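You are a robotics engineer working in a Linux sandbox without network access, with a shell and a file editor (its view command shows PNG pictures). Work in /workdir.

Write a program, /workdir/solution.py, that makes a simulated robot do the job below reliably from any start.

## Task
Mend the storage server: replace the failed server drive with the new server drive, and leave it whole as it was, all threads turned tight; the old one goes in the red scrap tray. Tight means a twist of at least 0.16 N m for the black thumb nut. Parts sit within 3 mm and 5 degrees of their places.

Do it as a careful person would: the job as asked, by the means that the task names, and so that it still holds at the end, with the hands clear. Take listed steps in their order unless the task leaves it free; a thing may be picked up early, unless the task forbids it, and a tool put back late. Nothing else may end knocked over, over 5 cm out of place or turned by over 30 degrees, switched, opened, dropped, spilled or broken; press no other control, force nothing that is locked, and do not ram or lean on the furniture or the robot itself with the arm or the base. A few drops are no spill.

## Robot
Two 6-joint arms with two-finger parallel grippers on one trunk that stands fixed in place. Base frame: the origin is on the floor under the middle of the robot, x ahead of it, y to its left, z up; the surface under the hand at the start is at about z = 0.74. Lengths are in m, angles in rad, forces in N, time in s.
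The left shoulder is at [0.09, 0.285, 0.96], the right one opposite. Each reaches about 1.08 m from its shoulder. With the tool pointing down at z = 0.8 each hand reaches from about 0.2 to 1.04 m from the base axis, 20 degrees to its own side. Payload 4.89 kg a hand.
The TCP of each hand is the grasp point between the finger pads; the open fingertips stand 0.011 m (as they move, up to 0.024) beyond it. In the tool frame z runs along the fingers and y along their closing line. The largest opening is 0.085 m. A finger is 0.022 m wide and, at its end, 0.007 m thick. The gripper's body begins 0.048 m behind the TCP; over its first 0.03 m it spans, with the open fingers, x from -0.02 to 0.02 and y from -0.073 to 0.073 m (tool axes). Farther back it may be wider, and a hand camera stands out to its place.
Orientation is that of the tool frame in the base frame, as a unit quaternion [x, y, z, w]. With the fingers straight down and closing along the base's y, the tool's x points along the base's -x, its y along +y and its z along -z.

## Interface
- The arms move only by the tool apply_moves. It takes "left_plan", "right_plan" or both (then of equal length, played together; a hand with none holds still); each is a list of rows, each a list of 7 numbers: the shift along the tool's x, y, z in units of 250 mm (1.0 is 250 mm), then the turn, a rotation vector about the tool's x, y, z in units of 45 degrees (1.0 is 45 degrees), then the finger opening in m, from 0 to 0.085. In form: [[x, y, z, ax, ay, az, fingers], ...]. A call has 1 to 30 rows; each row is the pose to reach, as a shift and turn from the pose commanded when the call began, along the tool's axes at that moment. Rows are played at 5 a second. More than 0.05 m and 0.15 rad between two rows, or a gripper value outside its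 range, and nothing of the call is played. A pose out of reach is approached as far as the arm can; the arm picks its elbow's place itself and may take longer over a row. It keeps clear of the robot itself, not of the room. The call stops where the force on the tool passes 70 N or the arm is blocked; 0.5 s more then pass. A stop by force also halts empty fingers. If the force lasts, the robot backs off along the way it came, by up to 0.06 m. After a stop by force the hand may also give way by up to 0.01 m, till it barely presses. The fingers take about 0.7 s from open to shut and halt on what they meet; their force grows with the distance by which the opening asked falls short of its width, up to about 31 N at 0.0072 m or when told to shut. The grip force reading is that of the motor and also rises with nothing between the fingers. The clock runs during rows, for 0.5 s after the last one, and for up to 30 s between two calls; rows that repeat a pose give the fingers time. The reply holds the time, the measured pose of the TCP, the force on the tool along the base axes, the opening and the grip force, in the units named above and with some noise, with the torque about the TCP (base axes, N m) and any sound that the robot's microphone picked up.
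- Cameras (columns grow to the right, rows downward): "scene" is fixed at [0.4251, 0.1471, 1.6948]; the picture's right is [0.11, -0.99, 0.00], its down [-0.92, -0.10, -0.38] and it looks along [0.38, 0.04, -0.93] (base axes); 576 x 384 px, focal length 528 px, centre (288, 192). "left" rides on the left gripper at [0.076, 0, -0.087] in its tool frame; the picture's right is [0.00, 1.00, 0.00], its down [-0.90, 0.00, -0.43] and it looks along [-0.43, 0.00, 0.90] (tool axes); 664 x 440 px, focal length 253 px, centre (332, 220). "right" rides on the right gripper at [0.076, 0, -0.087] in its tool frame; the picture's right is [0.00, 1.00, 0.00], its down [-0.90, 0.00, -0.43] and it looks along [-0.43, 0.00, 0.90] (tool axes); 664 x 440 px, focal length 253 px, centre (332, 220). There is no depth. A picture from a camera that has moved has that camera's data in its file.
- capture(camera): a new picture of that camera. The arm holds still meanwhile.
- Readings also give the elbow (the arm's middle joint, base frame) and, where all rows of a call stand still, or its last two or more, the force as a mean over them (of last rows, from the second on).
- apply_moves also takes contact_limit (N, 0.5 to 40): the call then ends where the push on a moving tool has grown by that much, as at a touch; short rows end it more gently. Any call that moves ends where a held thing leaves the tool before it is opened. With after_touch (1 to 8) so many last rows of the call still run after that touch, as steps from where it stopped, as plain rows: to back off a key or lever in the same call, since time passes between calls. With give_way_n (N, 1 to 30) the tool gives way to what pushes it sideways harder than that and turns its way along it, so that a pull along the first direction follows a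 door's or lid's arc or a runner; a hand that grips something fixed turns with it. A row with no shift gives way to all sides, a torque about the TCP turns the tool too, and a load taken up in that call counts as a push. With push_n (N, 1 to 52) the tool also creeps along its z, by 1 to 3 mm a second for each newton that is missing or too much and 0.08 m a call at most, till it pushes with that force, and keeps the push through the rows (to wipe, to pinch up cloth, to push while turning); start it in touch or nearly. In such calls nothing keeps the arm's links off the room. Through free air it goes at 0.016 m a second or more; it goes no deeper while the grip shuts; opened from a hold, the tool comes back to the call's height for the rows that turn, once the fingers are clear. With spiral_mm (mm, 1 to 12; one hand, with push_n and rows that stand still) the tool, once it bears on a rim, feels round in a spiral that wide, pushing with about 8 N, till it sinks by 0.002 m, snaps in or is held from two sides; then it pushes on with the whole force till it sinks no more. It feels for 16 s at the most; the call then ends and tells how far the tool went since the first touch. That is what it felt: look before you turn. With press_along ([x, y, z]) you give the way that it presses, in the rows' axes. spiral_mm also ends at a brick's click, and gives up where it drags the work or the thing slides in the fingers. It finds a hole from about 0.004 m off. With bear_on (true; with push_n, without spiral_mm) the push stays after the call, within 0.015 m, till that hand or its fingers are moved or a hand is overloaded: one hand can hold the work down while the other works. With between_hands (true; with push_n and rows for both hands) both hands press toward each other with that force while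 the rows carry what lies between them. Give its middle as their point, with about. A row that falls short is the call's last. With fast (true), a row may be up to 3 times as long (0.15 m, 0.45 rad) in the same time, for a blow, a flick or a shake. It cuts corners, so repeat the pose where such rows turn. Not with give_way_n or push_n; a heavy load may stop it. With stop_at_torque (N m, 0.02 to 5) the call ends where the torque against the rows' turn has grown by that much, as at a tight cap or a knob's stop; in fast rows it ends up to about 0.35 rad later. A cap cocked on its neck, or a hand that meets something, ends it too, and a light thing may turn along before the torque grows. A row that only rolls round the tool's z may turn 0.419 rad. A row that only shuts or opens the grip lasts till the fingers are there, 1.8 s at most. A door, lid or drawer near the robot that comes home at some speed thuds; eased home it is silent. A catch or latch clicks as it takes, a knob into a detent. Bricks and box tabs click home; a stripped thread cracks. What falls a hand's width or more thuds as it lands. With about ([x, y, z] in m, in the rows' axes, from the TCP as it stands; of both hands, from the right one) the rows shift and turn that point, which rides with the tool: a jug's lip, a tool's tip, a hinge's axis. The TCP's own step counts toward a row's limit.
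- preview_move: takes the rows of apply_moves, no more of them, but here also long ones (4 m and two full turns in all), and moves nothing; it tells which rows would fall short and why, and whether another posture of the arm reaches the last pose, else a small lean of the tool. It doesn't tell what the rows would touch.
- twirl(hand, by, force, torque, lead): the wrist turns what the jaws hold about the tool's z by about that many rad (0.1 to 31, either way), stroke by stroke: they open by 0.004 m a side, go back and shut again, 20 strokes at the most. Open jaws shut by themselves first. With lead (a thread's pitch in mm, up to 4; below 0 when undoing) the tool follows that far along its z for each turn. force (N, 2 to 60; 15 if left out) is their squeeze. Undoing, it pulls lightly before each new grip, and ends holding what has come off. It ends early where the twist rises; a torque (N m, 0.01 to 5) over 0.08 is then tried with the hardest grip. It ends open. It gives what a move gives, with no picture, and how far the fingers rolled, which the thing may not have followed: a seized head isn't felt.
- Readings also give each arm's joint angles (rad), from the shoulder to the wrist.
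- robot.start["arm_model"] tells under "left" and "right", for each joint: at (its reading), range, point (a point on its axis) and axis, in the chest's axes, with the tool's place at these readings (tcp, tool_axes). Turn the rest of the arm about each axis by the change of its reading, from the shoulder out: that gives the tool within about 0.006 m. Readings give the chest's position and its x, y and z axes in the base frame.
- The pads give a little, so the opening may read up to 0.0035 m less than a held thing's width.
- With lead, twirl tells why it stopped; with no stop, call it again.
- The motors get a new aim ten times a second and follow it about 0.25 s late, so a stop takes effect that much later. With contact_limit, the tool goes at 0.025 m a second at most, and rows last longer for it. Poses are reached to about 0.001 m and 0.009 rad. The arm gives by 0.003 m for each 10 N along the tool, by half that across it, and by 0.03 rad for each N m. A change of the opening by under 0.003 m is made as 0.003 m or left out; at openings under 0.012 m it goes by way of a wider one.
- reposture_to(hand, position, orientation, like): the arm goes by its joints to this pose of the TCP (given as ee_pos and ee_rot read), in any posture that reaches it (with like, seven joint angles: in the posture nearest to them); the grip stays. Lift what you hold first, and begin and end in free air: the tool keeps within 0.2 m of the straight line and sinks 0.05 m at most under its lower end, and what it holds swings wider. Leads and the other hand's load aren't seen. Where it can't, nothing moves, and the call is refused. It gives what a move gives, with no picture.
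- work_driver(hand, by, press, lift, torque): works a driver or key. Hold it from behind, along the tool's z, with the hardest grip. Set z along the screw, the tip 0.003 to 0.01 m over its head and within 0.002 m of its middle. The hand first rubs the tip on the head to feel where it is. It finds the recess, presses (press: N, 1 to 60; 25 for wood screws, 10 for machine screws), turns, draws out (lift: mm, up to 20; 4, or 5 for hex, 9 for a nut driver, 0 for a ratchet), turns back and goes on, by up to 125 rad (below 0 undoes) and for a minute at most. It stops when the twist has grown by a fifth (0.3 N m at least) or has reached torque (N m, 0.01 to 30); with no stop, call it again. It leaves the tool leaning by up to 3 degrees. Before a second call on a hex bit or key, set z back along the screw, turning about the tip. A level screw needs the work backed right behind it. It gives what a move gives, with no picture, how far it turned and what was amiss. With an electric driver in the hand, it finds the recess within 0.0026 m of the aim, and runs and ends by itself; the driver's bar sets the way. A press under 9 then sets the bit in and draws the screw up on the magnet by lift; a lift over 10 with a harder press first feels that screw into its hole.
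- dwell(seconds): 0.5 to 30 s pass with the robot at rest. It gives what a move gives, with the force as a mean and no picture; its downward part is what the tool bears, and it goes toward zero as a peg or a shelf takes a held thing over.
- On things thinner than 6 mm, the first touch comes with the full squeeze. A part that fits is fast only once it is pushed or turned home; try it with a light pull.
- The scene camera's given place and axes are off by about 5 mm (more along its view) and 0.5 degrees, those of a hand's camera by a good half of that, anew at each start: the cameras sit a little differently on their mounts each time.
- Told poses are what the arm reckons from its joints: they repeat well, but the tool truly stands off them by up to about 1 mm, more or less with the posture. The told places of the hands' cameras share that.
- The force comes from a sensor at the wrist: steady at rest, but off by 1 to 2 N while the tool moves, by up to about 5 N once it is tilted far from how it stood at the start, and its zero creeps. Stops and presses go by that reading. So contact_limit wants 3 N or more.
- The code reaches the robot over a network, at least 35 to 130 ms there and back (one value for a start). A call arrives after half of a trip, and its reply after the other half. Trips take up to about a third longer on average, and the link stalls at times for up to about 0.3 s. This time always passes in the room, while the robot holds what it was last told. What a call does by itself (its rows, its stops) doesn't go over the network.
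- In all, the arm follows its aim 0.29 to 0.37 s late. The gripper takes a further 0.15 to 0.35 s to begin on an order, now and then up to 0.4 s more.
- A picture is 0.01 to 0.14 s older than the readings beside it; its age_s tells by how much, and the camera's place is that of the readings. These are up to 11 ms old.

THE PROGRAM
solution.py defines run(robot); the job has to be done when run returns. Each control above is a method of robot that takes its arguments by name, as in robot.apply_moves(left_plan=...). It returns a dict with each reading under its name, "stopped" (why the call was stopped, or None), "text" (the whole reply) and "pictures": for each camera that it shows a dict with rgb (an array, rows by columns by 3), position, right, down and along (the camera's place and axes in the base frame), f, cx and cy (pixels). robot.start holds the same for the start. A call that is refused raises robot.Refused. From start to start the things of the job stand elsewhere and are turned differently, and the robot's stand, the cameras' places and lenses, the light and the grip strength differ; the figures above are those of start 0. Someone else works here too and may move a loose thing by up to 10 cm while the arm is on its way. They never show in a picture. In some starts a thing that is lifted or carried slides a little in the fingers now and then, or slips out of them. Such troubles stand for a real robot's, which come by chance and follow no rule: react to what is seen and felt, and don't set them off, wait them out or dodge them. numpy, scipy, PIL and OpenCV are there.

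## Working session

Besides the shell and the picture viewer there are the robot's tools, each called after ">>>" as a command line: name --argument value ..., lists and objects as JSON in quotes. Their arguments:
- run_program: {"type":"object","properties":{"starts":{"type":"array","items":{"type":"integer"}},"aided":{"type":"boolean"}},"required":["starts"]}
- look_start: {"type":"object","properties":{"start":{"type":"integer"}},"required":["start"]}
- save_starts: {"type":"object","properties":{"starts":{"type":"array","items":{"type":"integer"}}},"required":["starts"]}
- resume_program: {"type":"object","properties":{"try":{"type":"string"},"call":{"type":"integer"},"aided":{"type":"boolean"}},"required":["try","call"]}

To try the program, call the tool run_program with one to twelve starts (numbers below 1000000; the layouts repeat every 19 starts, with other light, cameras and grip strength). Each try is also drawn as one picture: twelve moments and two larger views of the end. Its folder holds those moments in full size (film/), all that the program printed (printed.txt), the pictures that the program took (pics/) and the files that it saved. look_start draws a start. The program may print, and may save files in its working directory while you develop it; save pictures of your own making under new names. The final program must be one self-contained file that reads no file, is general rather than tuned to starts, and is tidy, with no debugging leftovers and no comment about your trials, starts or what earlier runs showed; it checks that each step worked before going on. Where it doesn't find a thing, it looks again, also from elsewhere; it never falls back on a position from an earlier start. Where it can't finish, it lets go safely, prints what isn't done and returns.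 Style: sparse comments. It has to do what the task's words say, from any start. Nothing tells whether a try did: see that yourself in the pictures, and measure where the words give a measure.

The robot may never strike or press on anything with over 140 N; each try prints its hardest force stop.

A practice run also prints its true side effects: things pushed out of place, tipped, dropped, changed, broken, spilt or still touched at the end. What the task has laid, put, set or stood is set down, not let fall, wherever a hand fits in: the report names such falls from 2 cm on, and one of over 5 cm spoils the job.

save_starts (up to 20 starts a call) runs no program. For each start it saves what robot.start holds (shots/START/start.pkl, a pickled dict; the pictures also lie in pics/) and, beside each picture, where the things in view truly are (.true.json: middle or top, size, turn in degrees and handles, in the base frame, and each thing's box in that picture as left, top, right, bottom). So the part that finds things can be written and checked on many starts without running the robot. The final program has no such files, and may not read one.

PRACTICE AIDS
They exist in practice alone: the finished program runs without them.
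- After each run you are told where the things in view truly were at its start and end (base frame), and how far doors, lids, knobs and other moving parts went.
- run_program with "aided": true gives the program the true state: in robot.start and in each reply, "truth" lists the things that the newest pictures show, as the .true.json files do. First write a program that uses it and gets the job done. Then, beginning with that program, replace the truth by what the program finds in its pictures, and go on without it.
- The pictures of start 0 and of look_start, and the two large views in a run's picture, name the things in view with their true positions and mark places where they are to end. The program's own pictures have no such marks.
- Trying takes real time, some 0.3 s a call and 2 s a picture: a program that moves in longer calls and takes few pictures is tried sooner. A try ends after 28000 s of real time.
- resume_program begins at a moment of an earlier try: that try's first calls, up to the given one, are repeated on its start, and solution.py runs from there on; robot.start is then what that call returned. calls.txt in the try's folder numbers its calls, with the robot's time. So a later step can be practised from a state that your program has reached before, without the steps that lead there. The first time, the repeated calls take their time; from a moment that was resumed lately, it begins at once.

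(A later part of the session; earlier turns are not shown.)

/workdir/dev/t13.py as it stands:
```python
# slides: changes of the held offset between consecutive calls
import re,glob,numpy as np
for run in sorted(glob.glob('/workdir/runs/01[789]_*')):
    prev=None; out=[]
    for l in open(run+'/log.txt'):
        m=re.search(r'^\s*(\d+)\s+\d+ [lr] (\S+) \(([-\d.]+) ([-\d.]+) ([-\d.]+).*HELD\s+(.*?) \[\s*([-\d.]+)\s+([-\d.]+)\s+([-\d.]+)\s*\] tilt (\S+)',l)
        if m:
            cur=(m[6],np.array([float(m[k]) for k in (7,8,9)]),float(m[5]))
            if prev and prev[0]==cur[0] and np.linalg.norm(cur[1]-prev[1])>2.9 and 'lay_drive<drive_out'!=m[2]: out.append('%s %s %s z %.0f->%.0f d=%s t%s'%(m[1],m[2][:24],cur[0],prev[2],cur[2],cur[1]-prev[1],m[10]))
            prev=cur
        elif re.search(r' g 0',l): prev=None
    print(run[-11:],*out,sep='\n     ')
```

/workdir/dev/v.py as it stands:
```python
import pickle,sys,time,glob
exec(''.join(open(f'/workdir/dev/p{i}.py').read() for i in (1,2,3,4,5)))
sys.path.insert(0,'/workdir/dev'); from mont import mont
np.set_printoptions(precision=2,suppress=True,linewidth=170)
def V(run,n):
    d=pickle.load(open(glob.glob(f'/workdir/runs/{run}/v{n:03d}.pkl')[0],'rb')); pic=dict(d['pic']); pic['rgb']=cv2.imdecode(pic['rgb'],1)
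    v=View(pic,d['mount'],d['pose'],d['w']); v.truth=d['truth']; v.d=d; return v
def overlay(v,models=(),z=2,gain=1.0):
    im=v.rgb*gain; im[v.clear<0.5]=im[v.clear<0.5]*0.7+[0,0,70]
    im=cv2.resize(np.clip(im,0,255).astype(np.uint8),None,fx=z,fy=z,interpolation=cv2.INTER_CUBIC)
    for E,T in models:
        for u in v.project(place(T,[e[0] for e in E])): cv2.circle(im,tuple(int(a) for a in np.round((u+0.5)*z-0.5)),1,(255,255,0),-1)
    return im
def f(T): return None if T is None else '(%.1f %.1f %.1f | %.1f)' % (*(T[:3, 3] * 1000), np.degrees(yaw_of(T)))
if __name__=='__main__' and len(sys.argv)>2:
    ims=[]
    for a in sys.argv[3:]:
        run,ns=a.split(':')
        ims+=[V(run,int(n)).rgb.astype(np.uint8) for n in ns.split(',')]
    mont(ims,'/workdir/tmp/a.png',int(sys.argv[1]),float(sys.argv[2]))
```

>>> run_program --starts '[38,39,40,42,45,49,50,52,53,54,55,56]' --aided true

```text
start 38: the program ran to its end; ended at 1216 s after 230 calls; force stops 0; side effects: none; picture: runs/021_start38/film.png
truly, at the start (base frame, m): storage server middle [0.828, 0.116, 0.804], turned -95.0 degrees; server hood middle [0.828, 0.116, 0.844], turned -95.0 degrees; server drive middle [0.632, 0.178, 0.794], turned -101.0 degrees; black thumb nut middle [0.834, 0.186, 0.867], turned -95.0 degrees; black thumb nut middle [0.822, 0.047, 0.867], turned -95.0 degrees; red scrap tray top [0.79, -0.073, 0.744], turned -90.0 degrees; socket frame middle [0.594, 0.407, 0.751], turned -90.0 degrees; drive holder middle [0.632, 0.178, 0.757], turned -101.0 degrees; tall thumb nut middle [0.708, 0.383, 0.763], turned 90.0 degrees; blue heat sink middle [0.662, 0.413, 0.752], turned -82.0 degrees; processor middle [0.592, 0.489, 0.755], turned 0.0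 degrees; gold heat sink middle [0.654, 0.487, 0.756], turned -94.0 degrees; tall thumb nut middle [0.753, 0.383, 0.763], turned 90.0 degrees; charger box middle [0.608, -0.364, 0.757], turned -2.0 degrees; cooler tray middle [0.71, 0.443, 0.748], turned -90.0 degrees; red scrap tray middle [0.79, -0.073, 0.754], turned -90.0 degrees
truly, at the end (base frame, m): storage server middle [0.828, 0.116, 0.804], turned -95.0 degrees; server hood middle [0.828, 0.115, 0.844], turned -95.0 degrees; black thumb nut middle [0.834, 0.186, 0.867], turned -118.0 degrees; black thumb nut middle [0.822, 0.046, 0.867], turned -111.0 degrees; failed server drive middle [0.787, -0.074, 0.749], turned 174.0 degrees; red scrap tray top [0.792, -0.073, 0.744], turned -90.0 degrees; mouse box middle [0.608, -0.459, 0.758], turned 3.0 degrees; charger box middle [0.608, -0.364, 0.757], turned -2.0 degrees; blue heat sink middle [0.662, 0.413, 0.752], turned -82.0 degrees; brown carton left bottom flap middle [0.591, -0.639, 0.748], turned to 0.0 degrees (shut 90.0, open 0.0); tall thumb nut middle [0.708, 0.383, 0.763], turned 90.0 degrees; brown carton front bottom flap middle [0.587, -0.674, 0.742], turned to 0.0 degrees (shut 90.0, open 0.0); cooler tray middle [0.71, 0.443, 0.748], turned -90.0 degrees; cooler fan middle [0.72, 0.479, 0.751], turned -95.0 degrees; fan box middle [0.723, -0.484, 0.753], turned -95.0 degrees; brown carton left wall middle [0.673, -0.639, 0.748], turned to 2.0 degrees (shut 90.0, open 0.0)
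truly, parts that move: brown carton left bottom flap turns from 90 (shut) to 0 (open) degrees: 0 at the start, 0 to 0 on the way, 0 at the end; brown carton front bottom flap turns from 90 (shut) to 0 (open) degrees: 0 at the start, 0 to 0 on the way, 0 at the end; brown carton left wall turns from 90 (shut) to 0 (open) degrees: 2 at the start, 2 to 2 on the way, 2 at the end
230@1216 The server is mended.

start 39: the program ran to its end; ended at 1246 s after 248 calls; force stops 0; side effects: none; picture: runs/021_start39/film.png
truly, at the start (base frame, m): storage server middle [0.816, 0.063, 0.804], turned -70.0 degrees; server hood middle [0.816, 0.063, 0.844], turned -70.0 degrees; server drive middle [0.829, 0.221, 0.794], turned -87.0 degrees; black thumb nut middle [0.791, 0.128, 0.867], turned -70.0 degrees; black thumb nut middle [0.84, -0.003, 0.867], turned -70.0 degrees; red scrap tray top [0.84, -0.123, 0.744], turned -90.0 degrees; socket frame middle [0.644, 0.357, 0.751], turned -90.0 degrees; processor middle [0.642, 0.439, 0.755], turned 0.0 degrees; blue heat sink middle [0.712, 0.363, 0.752], turned -82.0 degrees; gold heat sink middle [0.704, 0.437, 0.756], turned -94.0 degrees; tall thumb nut middle [0.758, 0.333, 0.763], turned 90.0 degrees; charger box middle [0.658, -0.414, 0.757], turned -2.0 degrees; cooler tray middle [0.76, 0.393, 0.748], turned -90.0 degrees; tall thumb nut middle [0.803, 0.333, 0.763], turned 90.0 degrees; cooler fan middle [0.77, 0.429, 0.751], turned -95.0 degrees; tall thumb nut middle [0.848, 0.333, 0.763], turned 90.0 degrees
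truly, at the end (base frame, m): storage server middle [0.816, 0.063, 0.804], turned -70.0 degrees; server hood middle [0.816, 0.063, 0.844], turned -69.0 degrees; black thumb nut middle [0.791, 0.128, 0.867], turned -86.0 degrees; black thumb nut middle [0.84, -0.003, 0.867], turned -97.0 degrees; failed server drive middle [0.835, -0.124, 0.749], turned 174.0 degrees; red scrap tray top [0.843, -0.123, 0.744], turned -90.0 degrees; processor middle [0.642, 0.439, 0.755], turned 0.0 degrees; mouse box middle [0.658, -0.509, 0.758], turned 3.0 degrees; charger box middle [0.658, -0.414, 0.757], turned -2.0 degrees; socket frame middle [0.644, 0.357, 0.751], turned -90.0 degrees; gold heat sink middle [0.704, 0.437, 0.756], turned -94.0 degrees; blue heat sink middle [0.712, 0.363, 0.752], turned -82.0 degrees
248@1246 The server is mended.

start 40: the program ran to its end; ended at 1172 s after 227 calls; force stops 0; side effects: none; picture: runs/021_start40/film.png
truly, at the start (base frame, m): storage server middle [0.678, 0.11, 0.804], turned -113.0 degrees; server hood middle [0.678, 0.11, 0.844], turned -113.0 degrees; server drive middle [0.718, 0.297, 0.794], turned -90.0 degrees; black thumb nut middle [0.705, 0.175, 0.867], turned -113.0 degrees; black thumb nut middle [0.65, 0.046, 0.867], turned -113.0 degrees; red scrap tray top [0.79, -0.073, 0.744], turned -90.0 degrees; gold heat sink middle [0.654, 0.487, 0.756], turned -94.0 degrees; processor middle [0.592, 0.489, 0.755], turned 0.0 degrees; blue heat sink middle [0.662, 0.413, 0.752], turned -82.0 degrees; tall thumb nut middle [0.708, 0.383, 0.763], turned 90.0 degrees; socket frame middle [0.594, 0.407, 0.751], turned -90.0 degrees; cooler fan middle [0.72, 0.479, 0.751], turned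 -95.0 degrees; cooler tray middle [0.71, 0.443, 0.748], turned -90.0 degrees; tall thumb nut middle [0.753, 0.383, 0.763], turned 90.0 degrees; tall thumb nut middle [0.798, 0.383, 0.763], turned 90.0 degrees; copper heat sink middle [0.816, 0.475, 0.76], turned -87.0 degrees
truly, at the end (base frame, m): storage server middle [0.677, 0.111, 0.804], turned -113.0 degrees; server hood middle [0.677, 0.111, 0.844], turned -113.0 degrees; black thumb nut middle [0.705, 0.175, 0.867], turned -119.0 degrees; black thumb nut middle [0.649, 0.046, 0.867], turned -119.0 degrees; failed server drive middle [0.784, -0.074, 0.749], turned 8.0 degrees; red scrap tray top [0.792, -0.073, 0.744], turned -90.0 degrees; processor middle [0.592, 0.489, 0.755], turned 0.0 degrees; mouse box middle [0.608, -0.459, 0.758], turned 3.0 degrees; socket frame middle [0.594, 0.407, 0.751], turned -90.0 degrees; charger box middle [0.608, -0.364, 0.757], turned -2.0 degrees; gold heat sink middle [0.654, 0.487, 0.756], turned -94.0 degrees; blue heat sink middle [0.662, 0.413, 0.752], turned -82.0 degrees; brown carton left bottom flap middle [0.591, -0.639, 0.748], turned to 0.0 degrees (shut 90.0, open 0.0); tall thumb nut middle [0.708, 0.383, 0.763], turned 90.0 degrees; brown carton front bottom flap middle [0.587, -0.674, 0.742], turned to 0.0 degrees (shut 90.0, open 0.0); cooler tray middle [0.71, 0.443, 0.748], turned -90.0 degrees
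truly, parts that move: brown carton left bottom flap turns from 90 (shut) to 0 (open) degrees: 0 at the start, 0 to 0 on the way, 0 at the end; brown carton front bottom flap turns from 90 (shut) to 0 (open) degrees: 0 at the start, 0 to 0 on the way, 0 at the end; brown carton left wall turns from 90 (shut) to 0 (open) degrees: 2 at the start, 2 to 2 on the way, 2 at the end
227@1172 The server is mended.

start 42: the program ran to its end; ended at 1214 s after 229 calls; force stops 0; side effects: none; picture: runs/021_start42/film.png
truly, at the start (base frame, m): storage server middle [0.569, 0.062, 0.804], turned -123.0 degrees; server hood middle [0.568, 0.062, 0.844], turned -123.0 degrees; server drive middle [0.548, 0.225, 0.794], turned -93.0 degrees; black thumb nut middle [0.606, 0.121, 0.867], turned -123.0 degrees; black thumb nut middle [0.531, 0.003, 0.867], turned -123.0 degrees; red scrap tray top [0.69, -0.123, 0.744], turned -90.0 degrees; tall thumb nut middle [0.653, 0.333, 0.763], turned 90.0 degrees; tall thumb nut middle [0.608, 0.333, 0.763], turned 90.0 degrees; tall thumb nut middle [0.698, 0.333, 0.763], turned 90.0 degrees; cooler fan middle [0.62, 0.429, 0.751], turned -95.0 degrees; gold heat sink middle [0.554, 0.437, 0.756], turned -94.0 degrees; copper heat sink middle [0.716, 0.425, 0.76], turned -87.0 degrees; blue heat sink middle [0.562, 0.363, 0.752], turned -82.0 degrees; cooler tray middle [0.61, 0.393, 0.748], turned -90.0 degrees; tall thumb nut middle [0.743, 0.333, 0.763], turned 90.0 degrees; processor middle [0.492, 0.439, 0.755], turned 0.0 degrees
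truly, at the end (base frame, m): storage server middle [0.568, 0.062, 0.804], turned -123.0 degrees; server hood middle [0.569, 0.063, 0.844], turned -123.0 degrees; black thumb nut middle [0.606, 0.121, 0.867], turned -139.0 degrees; black thumb nut middle [0.53, 0.004, 0.867], turned -144.0 degrees; failed server drive middle [0.684, -0.123, 0.749], turned 7.0 degrees; red scrap tray top [0.692, -0.123, 0.744], turned -90.0 degrees; mouse box middle [0.508, -0.509, 0.758], turned 3.0 degrees; processor middle [0.492, 0.439, 0.755], turned 0.0 degrees; charger box middle [0.508, -0.414, 0.757], turned -2.0 degrees; gold heat sink middle [0.554, 0.437, 0.756], turned -94.0 degrees; socket frame middle [0.494, 0.357, 0.751], turned -90.0 degrees; blue heat sink middle [0.562, 0.363, 0.752], turned -82.0 degrees; memory box middle [0.618, -0.429, 0.75], turned -87.0 degrees; cooler fan middle [0.62, 0.429, 0.751], turned -95.0 degrees; tall thumb nut middle [0.608, 0.333, 0.763], turned 90.0 degrees; fan box middle [0.623, -0.534, 0.753], turned -95.0 degrees
truly, parts that move: brown carton left bottom flap turns from 90 (shut) to 0 (open) degrees: 0 at the start, 0 to 0 on the way, 0 at the end; brown carton left wall turns from 90 (shut) to 0 (open) degrees: 2 at the start, 2 to 2 on the way, 2 at the end
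229@1214 The server is mended.

start 45: the program ran to its end; ended at 1170 s after 225 calls; force stops 0; side effects: none; picture: runs/021_start45/film.png
truly, at the start (base frame, m): storage server middle [0.83, 0.108, 0.804], turned -100.0 degrees; server hood middle [0.83, 0.108, 0.844], turned -100.0 degrees; server drive middle [0.882, 0.276, 0.794], turned -70.0 degrees; black thumb nut middle [0.842, 0.177, 0.867], turned -100.0 degrees; black thumb nut middle [0.818, 0.04, 0.867], turned -100.0 degrees; red scrap tray top [0.84, -0.073, 0.744], turned -90.0 degrees; socket frame middle [0.644, 0.407, 0.751], turned -90.0 degrees
truly, at the end (base frame, m): storage server middle [0.83, 0.108, 0.804], turned -100.0 degrees; server hood middle [0.83, 0.108, 0.844], turned -100.0 degrees; black thumb nut middle [0.842, 0.177, 0.867], turned -119.0 degrees; black thumb nut middle [0.818, 0.04, 0.867], turned -120.0 degrees; failed server drive middle [0.837, -0.073, 0.749], turned 6.0 degrees; red scrap tray top [0.844, -0.073, 0.744], turned -90.0 degrees; mouse box middle [0.658, -0.459, 0.758], turned 3.0 degrees; socket frame middle [0.644, 0.407, 0.751], turned -90.0 degrees; charger box middle [0.658, -0.364, 0.757], turned -2.0 degrees; gold heat sink middle [0.704, 0.487, 0.756], turned -94.0 degrees; brown carton left bottom flap middle [0.641, -0.639, 0.748], turned to 0.0 degrees (shut 90.0, open 0.0); blue heat sink middle [0.712, 0.413, 0.752], turned -82.0 degrees
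truly, parts that move: brown carton left bottom flap turns from 90 (shut) to 0 (open) degrees: 0 at the start, 0 to 0 on the way, 0 at the end
225@1170 The server is mended.

start 49: the program ran to its end; ended at 644 s after 123 calls; force stops 0; side effects: none; picture: runs/021_start49/film.png
truly, at the start (base frame, m): storage server middle [0.69, 0.099, 0.804], turned -100.0 degrees; server hood middle [0.69, 0.099, 0.844], turned -100.0 degrees; server drive middle [0.733, 0.267, 0.794], turned -99.0 degrees; black thumb nut middle [0.702, 0.168, 0.867], turned -100.0 degrees; black thumb nut middle [0.678, 0.03, 0.867], turned -100.0 degrees; red scrap tray top [0.74, -0.073, 0.744], turned -90.0 degrees; tall thumb nut middle [0.658, 0.383, 0.763], turned 90.0 degrees; tall thumb nut middle [0.703, 0.383, 0.763], turned 90.0 degrees; blue heat sink middle [0.612, 0.413, 0.752], turned -82.0 degrees; socket frame middle [0.544, 0.407, 0.751], turned -90.0 degrees; tall thumb nut middle [0.748, 0.383, 0.763], turned 90.0 degrees; cooler tray middle [0.66, 0.443, 0.748], turned -90.0 degrees; gold heat sink middle [0.604, 0.487, 0.756], turned -94.0 degrees; drive holder middle [0.733, 0.267, 0.757], turned -99.0 degrees; processor middle [0.542, 0.489, 0.755], turned 0.0 degrees; cooler fan middle [0.67, 0.479, 0.751], turned -95.0 degrees
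truly, at the end (base frame, m): storage server middle [0.69, 0.099, 0.804], turned -100.0 degrees; server hood middle [0.561, 0.1, 0.774], turned -100.0 degrees; server drive middle [0.698, 0.143, 0.8], turned -100.0 degrees; server drive middle [0.693, 0.114, 0.8], turned -100.0 degrees; server drive middle [0.733, 0.267, 0.794], turned -99.0 degrees; server drive middle [0.682, 0.055, 0.8], turned -100.0 degrees; black thumb nut middle [0.601, 0.238, 0.749], turned -105.0 degrees; black thumb nut middle [0.591, -0.032, 0.749], turned -105.0 degrees; failed server drive middle [0.734, -0.069, 0.749], turned 9.0 degrees; red scrap tray top [0.742, -0.073, 0.744], turned -90.0 degrees; processor middle [0.542, 0.489, 0.755], turned 0.0 degrees; mouse box middle [0.558, -0.459, 0.758], turned 3.0 degrees; socket frame middle [0.544, 0.407, 0.751], turned -90.0 degrees; charger box middle [0.558, -0.364, 0.757], turned -2.0 degrees; gold heat sink middle [0.604, 0.487, 0.756], turned -94.0 degrees; blue heat sink middle [0.612, 0.413, 0.752], turned -82.0 degrees
truly, parts that move: brown carton left bottom flap turns from 90 (shut) to 0 (open) degrees: 0 at the start, 0 to 0 on the way, 0 at the end; brown carton front bottom flap turns from 90 (shut) to 0 (open) degrees: 0 at the start, 0 to 0 on the way, 0 at the end; brown carton left wall turns from 90 (shut) to 0 (open) degrees: 2 at the start, 2 to 2 on the way, 2 at the end
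110@633 scrapping the failed drive: the failed drive is not seen in the tray
113@635 scrapping the failed drive: the failed drive is lost
116@637 scrapping the failed drive: the failed drive is lost
119@638 scrapping the failed drive: the failed drive is lost
122@640 scrapping the failed drive: the failed drive is lost
123@644 Not done: scrapping the failed drive, fitting the new drive, checking the drives, putting on the hood, tightening nut 1, tightening nut 2

start 50: the program ran to its end; ended at 1177 s after 229 calls; force stops 0; side effects: none; picture: runs/021_start50/film.png
truly, at the start (base frame, m): storage server middle [0.55, -0.074, 0.804], turned -117.0 degrees; server hood middle [0.55, -0.074, 0.844], turned -117.0 degrees; server drive middle [0.741, 0.111, 0.794], turned -105.0 degrees; black thumb nut middle [0.583, -0.012, 0.867], turned -117.0 degrees; black thumb nut middle [0.518, -0.137, 0.867], turned -117.0 degrees; red scrap tray top [0.735, -0.166, 0.744], turned -16.0 degrees; tall thumb nut middle [0.608, 0.233, 0.763], turned 90.0 degrees; tall thumb nut middle [0.653, 0.233, 0.763], turned 90.0 degrees; tall thumb nut middle [0.698, 0.233, 0.763], turned 90.0 degrees; blue heat sink middle [0.562, 0.263, 0.752], turned -82.0 degrees; cooler fan middle [0.62, 0.329, 0.751], turned -95.0 degrees; cooler tray middle [0.61, 0.293, 0.748], turned -90.0 degrees; gold heat sink middle [0.554, 0.337, 0.756], turned -94.0 degrees; tall thumb nut middle [0.743, 0.233, 0.763], turned 90.0 degrees; socket frame middle [0.494, 0.257, 0.751], turned -90.0 degrees; copper heat sink middle [0.716, 0.325, 0.76], turned -87.0 degrees
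truly, at the end (base frame, m): storage server middle [0.55, -0.075, 0.804], turned -117.0 degrees; server hood middle [0.551, -0.075, 0.844], turned -117.0 degrees; black thumb nut middle [0.583, -0.012, 0.867], turned 60.0 degrees; black thumb nut middle [0.518, -0.137, 0.867], turned 59.0 degrees; failed server drive middle [0.734, -0.171, 0.749], turned 81.0 degrees; red scrap tray top [0.736, -0.164, 0.744], turned -16.0 degrees; charger box middle [0.508, -0.514, 0.757], turned -2.0 degrees; processor middle [0.492, 0.339, 0.755], turned 0.0 degrees; mouse box middle [0.508, -0.609, 0.758], turned 3.0 degrees; gold heat sink middle [0.554, 0.337, 0.756], turned -94.0 degrees; memory box middle [0.618, -0.529, 0.75], turned -87.0 degrees; mainboard middle [0.625, 0.545, 0.762], turned -90.0 degrees; socket frame middle [0.494, 0.257, 0.751], turned -90.0 degrees; cooler fan middle [0.62, 0.329, 0.751], turned -95.0 degrees; return label middle [0.743, -0.554, 0.815], turned -90.0 degrees; blue heat sink middle [0.562, 0.263, 0.752], turned -82.0 degrees
229@1177 The server is mended.

start 52: the program ran to its end; ended at 1318 s after 278 calls; force stops 0; side effects: none; picture: runs/021_start52/film.png
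truly, at the start (base frame, m): storage server middle [0.651, -0.085, 0.804], turned -63.0 degrees; server hood middle [0.651, -0.085, 0.844], turned -63.0 degrees; server drive middle [0.619, 0.078, 0.794], turned -94.0 degrees; black thumb nut middle [0.619, -0.023, 0.867], turned -63.0 degrees; black thumb nut middle [0.683, -0.147, 0.867], turned -63.0 degrees; red scrap tray top [0.69, -0.273, 0.744], turned -90.0 degrees; tall thumb nut middle [0.608, 0.183, 0.763], turned 90.0 degrees; tall thumb nut middle [0.653, 0.183, 0.763], turned 90.0 degrees; tall thumb nut middle [0.698, 0.183, 0.763], turned 90.0 degrees; red scrap tray middle [0.69, -0.273, 0.754], turned -90.0 degrees; blue heat sink middle [0.562, 0.213, 0.752], turned -82.0 degrees; gold heat sink middle [0.554, 0.287, 0.756], turned -94.0 degrees; cooler tray middle [0.61, 0.243, 0.748], turned -90.0 degrees; cooler fan middle [0.62, 0.279, 0.751], turned -95.0 degrees; socket frame middle [0.494, 0.207, 0.751], turned -90.0 degrees; tall thumb nut middle [0.743, 0.183, 0.763], turned 90.0 degrees
truly, at the end (base frame, m): storage server middle [0.651, -0.085, 0.804], turned -63.0 degrees; server hood middle [0.651, -0.085, 0.844], turned -63.0 degrees; server drive middle [0.658, -0.098, 0.8], turned -63.0 degrees; black thumb nut middle [0.619, -0.023, 0.867], turned -80.0 degrees; black thumb nut middle [0.682, -0.148, 0.867], turned -85.0 degrees; failed server drive middle [0.686, -0.273, 0.749], turned 173.0 degrees; red scrap tray top [0.693, -0.273, 0.744], turned -90.0 degrees; charger box middle [0.508, -0.564, 0.757], turned -2.0 degrees; processor middle [0.492, 0.289, 0.755], turned 0.0 degrees; mainboard middle [0.625, 0.495, 0.762], turned -90.0 degrees; mouse box middle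 [0.508, -0.659, 0.758], turned 3.0 degrees; gold heat sink middle [0.554, 0.287, 0.756], turned -94.0 degrees; memory box middle [0.618, -0.579, 0.75], turned -87.0 degrees; return label middle [0.743, -0.604, 0.815], turned -90.0 degrees; cooler fan middle [0.62, 0.279, 0.751], turned -95.0 degrees; socket frame middle [0.494, 0.207, 0.751], turned -90.0 degrees
207@973 tightening nut 2: the fingers missed the nut
210@977 tightening nut 2: the nut is not where it was put
278@1318 The server is mended.

start 53: the program ran to its end; ended at 1226 s after 233 calls; force stops 0; side effects: none; picture: runs/021_start53/film.png
truly, at the start (base frame, m): storage server middle [0.693, -0.029, 0.804], turned -95.0 degrees; server hood middle [0.693, -0.029, 0.844], turned -95.0 degrees; server drive middle [0.806, 0.14, 0.794], turned -84.0 degrees; black thumb nut middle [0.698, 0.04, 0.867], turned -95.0 degrees; black thumb nut middle [0.687, -0.099, 0.867], turned -95.0 degrees; red scrap tray top [0.84, -0.223, 0.744], turned -90.0 degrees; charger box middle [0.658, -0.514, 0.757], turned -2.0 degrees; socket frame middle [0.644, 0.257, 0.751], turned -90.0 degrees; memory box middle [0.768, -0.529, 0.75], turned -87.0 degrees; processor middle [0.642, 0.339, 0.755], turned 0.0 degrees; mouse box middle [0.658, -0.609, 0.758], turned 3.0 degrees; return label middle [0.893, -0.554, 0.815], turned -90.0 degrees; blue heat sink middle [0.712, 0.263, 0.752], turned -82.0 degrees; red scrap tray middle [0.84, -0.223, 0.754], turned -90.0 degrees; gold heat sink middle [0.704, 0.337, 0.756], turned -94.0 degrees; tall thumb nut middle [0.758, 0.233, 0.763], turned 90.0 degrees
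truly, at the end (base frame, m): storage server middle [0.692, -0.03, 0.804], turned -95.0 degrees; server hood middle [0.691, -0.03, 0.844], turned -95.0 degrees; black thumb nut middle [0.698, 0.04, 0.867], turned -114.0 degrees; black thumb nut middle [0.686, -0.099, 0.867], turned -120.0 degrees; failed server drive middle [0.834, -0.227, 0.749], turned 170.0 degrees; red scrap tray top [0.842, -0.223, 0.744], turned -90.0 degrees; charger box middle [0.658, -0.514, 0.757], turned -2.0 degrees; processor middle [0.642, 0.339, 0.755], turned 0.0 degrees; mouse box middle [0.658, -0.609, 0.758], turned 3.0 degrees; gold heat sink middle [0.704, 0.337, 0.756], turned -94.0 degrees
233@1226 The server is mended.

start 54: the program ran to its end; ended at 1189 s after 230 calls; force stops 0; side effects: none; picture: runs/021_start54/film.png
truly, at the start (base frame, m): storage server middle [0.751, -0.047, 0.804], turned -94.0 degrees; server hood middle [0.751, -0.047, 0.844], turned -94.0 degrees; server drive middle [0.582, 0.054, 0.794], turned -59.0 degrees; black thumb nut middle [0.756, 0.023, 0.867], turned -94.0 degrees; black thumb nut middle [0.746, -0.117, 0.867], turned -94.0 degrees; red scrap tray top [0.74, -0.223, 0.744], turned -90.0 degrees; tall thumb nut middle [0.658, 0.233, 0.763], turned 90.0 degrees; tall thumb nut middle [0.703, 0.233, 0.763], turned 90.0 degrees; blue heat sink middle [0.612, 0.263, 0.752], turned -82.0 degrees; socket frame middle [0.544, 0.257, 0.751], turned -90.0 degrees; tall thumb nut middle [0.748, 0.233, 0.763], turned 90.0 degrees; gold heat sink middle [0.604, 0.337, 0.756], turned -94.0 degrees; cooler tray middle [0.66, 0.293, 0.748], turned -90.0 degrees; processor middle [0.542, 0.339, 0.755],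 turned 0.0 degrees; drive holder middle [0.582, 0.054, 0.757], turned -59.0 degrees; cooler fan middle [0.67, 0.329, 0.751], turned -95.0 degrees
truly, at the end (base frame, m): storage server middle [0.75, -0.047, 0.804], turned -94.0 degrees; server hood middle [0.75, -0.047, 0.844], turned -94.0 degrees; black thumb nut middle [0.755, 0.023, 0.867], turned -106.0 degrees; black thumb nut middle [0.745, -0.117, 0.867], turned -114.0 degrees; failed server drive middle [0.735, -0.228, 0.749], turned 171.0 degrees; red scrap tray top [0.743, -0.224, 0.744], turned -90.0 degrees; charger box middle [0.558, -0.514, 0.757], turned -2.0 degrees; processor middle [0.542, 0.339, 0.755], turned 0.0 degrees; mouse box middle [0.558, -0.609, 0.758], turned 3.0 degrees; gold heat sink middle [0.604, 0.337, 0.756], turned -94.0 degrees; memory box middle [0.668, -0.529, 0.75], turned -87.0 degrees; socket frame middle [0.544, 0.257, 0.751], turned -90.0 degrees; mainboard middle [0.675, 0.545, 0.762], turned -90.0 degrees; cooler fan middle [0.67, 0.329, 0.751], turned -95.0 degrees; blue heat sink middle [0.612, 0.263, 0.752], turned -82.0 degrees; fan box middle [0.673, -0.634, 0.753], turned -95.0 degrees
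230@1188 The server is mended.

start 55: the program ran to its end; ended at 1187 s after 236 calls; force stops 0; side effects: none; picture: runs/021_start55/film.png
truly, at the start (base frame, m): storage server middle [0.745, 0.012, 0.804], turned -105.0 degrees; server hood middle [0.745, 0.012, 0.844], turned -105.0 degrees; server drive middle [0.58, 0.161, 0.794], turned -63.0 degrees; black thumb nut middle [0.763, 0.079, 0.867], turned -105.0 degrees; black thumb nut middle [0.727, -0.056, 0.867], turned -105.0 degrees; red scrap tray top [0.74, -0.173, 0.744], turned -90.0 degrees; tall thumb nut middle [0.658, 0.283, 0.763], turned 90.0 degrees; tall thumb nut middle [0.703, 0.283, 0.763], turned 90.0 degrees; blue heat sink middle [0.612, 0.313, 0.752], turned -82.0 degrees; socket frame middle [0.544, 0.307, 0.751], turned -90.0 degrees; tall thumb nut middle [0.748, 0.283, 0.763], turned 90.0 degrees; cooler tray middle [0.66, 0.343, 0.748], turned -90.0 degrees; gold heat sink middle [0.604, 0.387, 0.756], turned -94.0 degrees; cooler fan middle [0.67, 0.379, 0.751], turned -95.0 degrees; drive holder middle [0.58, 0.161, 0.757], turned -63.0 degrees; processor middle [0.542, 0.389, 0.755], turned 0.0 degrees
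truly, at the end (base frame, m): storage server middle [0.744, 0.012, 0.804], turned -105.0 degrees; server hood middle [0.744, 0.012, 0.844], turned -105.0 degrees; black thumb nut middle [0.762, 0.079, 0.867], turned -113.0 degrees; black thumb nut middle [0.726, -0.056, 0.867], turned -119.0 degrees; failed server drive middle [0.734, -0.173, 0.749], turned 6.0 degrees; red scrap tray top [0.744, -0.173, 0.744], turned -90.0 degrees; charger box middle [0.558, -0.464, 0.757], turned -2.0 degrees; processor middle [0.542, 0.389, 0.755], turned 0.0 degrees; mouse box middle [0.558, -0.559, 0.758], turned 3.0 degrees; gold heat sink middle [0.604, 0.387, 0.756], turned -94.0 degrees; socket frame middle [0.544, 0.307, 0.751], turned -90.0 degrees; memory box middle [0.668, -0.479, 0.75], turned -87.0 degrees; blue heat sink middle [0.612, 0.313, 0.752], turned -82.0 degrees; cooler fan middle [0.67, 0.379, 0.751], turned -95.0 degrees; fan box middle [0.673, -0.584, 0.753], turned -95.0 degrees; cooler tray middle [0.66, 0.343, 0.748], turned -90.0 degrees
236@1187 The server is mended.

start 56: the program ran to its end; ended at 1232 s after 236 calls; force stops 0; side effects: none; picture: runs/021_start56/film.png
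truly, at the start (base frame, m): storage server middle [0.69, 0.053, 0.804], turned -32.0 degrees; server hood middle [0.69, 0.053, 0.844], turned -32.0 degrees; server drive middle [0.613, 0.225, 0.794], turned -92.0 degrees; black thumb nut middle [0.631, 0.09, 0.867], turned -32.0 degrees; black thumb nut middle [0.749, 0.016, 0.867], turned -32.0 degrees; red scrap tray top [0.74, -0.123, 0.744], turned -90.0 degrees; tall thumb nut middle [0.658, 0.333, 0.763], turned 90.0 degrees; tall thumb nut middle [0.703, 0.333, 0.763], turned 90.0 degrees; tall thumb nut middle [0.748, 0.333, 0.763], turned 90.0 degrees; blue heat sink middle [0.612, 0.363, 0.752], turned -82.0 degrees; cooler tray middle [0.66, 0.393, 0.748], turned -90.0 degrees; cooler fan middle [0.67, 0.429, 0.751], turned -95.0 degrees; gold heat sink middle [0.604, 0.437, 0.756], turned -94.0 degrees; tall thumb nut middle [0.793, 0.333, 0.763], turned 90.0 degrees; socket frame middle [0.544, 0.357, 0.751], turned -90.0 degrees; copper heat sink middle [0.766, 0.425, 0.76], turned -87.0 degrees
truly, at the end (base frame, m): storage server middle [0.69, 0.053, 0.804], turned -32.0 degrees; server hood middle [0.69, 0.053, 0.844], turned -32.0 degrees; black thumb nut middle [0.631, 0.09, 0.867], turned -54.0 degrees; black thumb nut middle [0.749, 0.015, 0.867], turned -49.0 degrees; failed server drive middle [0.737, -0.123, 0.749], turned 6.0 degrees; red scrap tray top [0.742, -0.123, 0.744], turned -90.0 degrees; processor middle [0.542, 0.439, 0.755], turned 0.0 degrees; mouse box middle [0.558, -0.509, 0.758], turned 3.0 degrees; charger box middle [0.558, -0.414, 0.757], turned -2.0 degrees; socket frame middle [0.544, 0.357, 0.751], turned -90.0 degrees; gold heat sink middle [0.604, 0.437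, 0.756], turned -94.0 degrees; blue heat sink middle [0.612, 0.363, 0.752], turned -82.0 degrees; tall thumb nut middle [0.658, 0.333, 0.763], turned 90.0 degrees; memory box middle [0.668, -0.429, 0.75], turned -87.0 degrees; cooler fan middle [0.67, 0.429, 0.751], turned -95.0 degrees; fan box middle [0.673, -0.534, 0.753], turned -95.0 degrees
truly, parts that move: brown carton left bottom flap turns from 90 (shut) to 0 (open) degrees: 0 at the start, 0 to 0 on the way, 0 at the end; brown carton front bottom flap turns from 90 (shut) to 0 (open) degrees: 0 at the start, 0 to 0 on the way, 0 at the end; brown carton left wall turns from 90 (shut) to 0 (open) degrees: 2 at the start, 2 to 2 on the way, 2 at the end
236@1232 The server is mended.
```

```bash
cd /workdir; dev/L 021_start49 104 111 170; grep -h redness runs/021*/log.txt | awk '{printf "%s ", $NF}'; echo; dev/N 021_start52 200 215; python3 dev/t13.py >/dev/null; sed -i "s/01\[789\]_\*/'+__import__('sys').argv[1]+'_*/" dev/t13.py; python3 dev/t13.py 021 | grep -v lay_drive | tr '\n' ' ' | sed 's/  */ /g'
```

```text
 104 615 LOOK v027 failed_drive(764 -65 815|-83 tilt 29)
 104 615 redness 1.00
 105 620 l move<touch<lay_drive (743.3 -67.4 828.2 | 6.9) ln 29 F [0.5 0.2 1.1] w 69.9 g 40 HELD drive [ 0. -0. 44.] tilt 29 touch
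 106 626 l lay_drive<drive_out<logged (698.4 -72.7 767.3 | 6.8) ln 29 F [-1. 0.9 3.8] w 69.9 g 40 HELD drive [-25. -1. 29.] tilt 83
 107 628 l jaws<lay_drive<drive_out (698.3 -72.6 767.0 | 6.9) ln 30 F [0.3 0.9 0.5] w 80.2 g 0
 108 631 l move<rise<travel (699.6 -72.4 928.4 | 6.9) ln 29 F [ 0.5 -0.1 -0.1] w 80.2 g 0
 109 633 l move<travel<drive_out (779.6 -71.8 929.0 | -0.1) F [ 0.5 -0.3 -0.7] w 80.2 g 0
 110 633 LOOK v028 failed_drive(734 -69 749|99 tilt 90) tray(742 -73 754|0)
 110 633 see_tray None 
 111 635 l move<travel<sight (690.7 99.0 929.4 | -9.9) ln 11 F [ 0.4 -0.7 -0.5] w 85.1 g 0
1.00 0.41 1.00 0.39 1.00 0.20 1.00 0.16 1.00 0.19 1.00 1.00 0.15 1.00 0.40 1.00 0.43 1.00 0.46 1.00 0.22 1.00 0.17 
 200 961 r lower<approach (563.2 -245.1 842.7 | 0.2) w 40.3 g 0
 201 964 r lower<approach (563.3 -245.2 802.7 | 0.2) w 40.3 g 0
 202 965 r approach<pick_nut (563.3 -245.2 802.9 | 0.2) w 40.3 g 0
 203 965 see_nut (563.1 -244.9 739.6 | -0.0) 
 204 967 r approach<pick_nut (563.3 -245.2 802.9 | -0.3) w 40.3 g 0
 205 969 r lower<approach (563.0 -245.3 767.8 | -0.3) w 40.3 g 0
 206 971 r jaws<grasp<pick_nut (562.9 -245.3 767.8 | -0.2) w 0.0 g 32 HELD b nut [-24. -72. 19.] tilt 0
 207 973 r jaws<grasp<pick_nut (562.9 -245.3 767.8 | -0.2) w 40.0 g 0
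===== tightening nut 2: the fingers missed the nut
 209 977 r travel<sight (562.9 -244.6 929.8 | 0.1) w 40.0 g 0
 210 977 LOOK v048 nut(587 -317 749|27)
 210 977 see_nut None 
===== tightening nut 2: the nut is not where it was put
021_start38 021_start39 021_start40 021_start42 99 move<travel<sight drive z 982->982 d=[-1. 1. 3.] t0 021_start45 021_start49 021_start50 021_start52 150 move<pick_hood<hood_on hood z 814->835 d=[0. 0. 7.] t0 021_start53 021_start54 021_start55 021_start56 
```

```bash
cd /workdir; python3 dev/v.py 2 1 021_start49:27,28 021_start38:27,28
```

```text
(no output)
```

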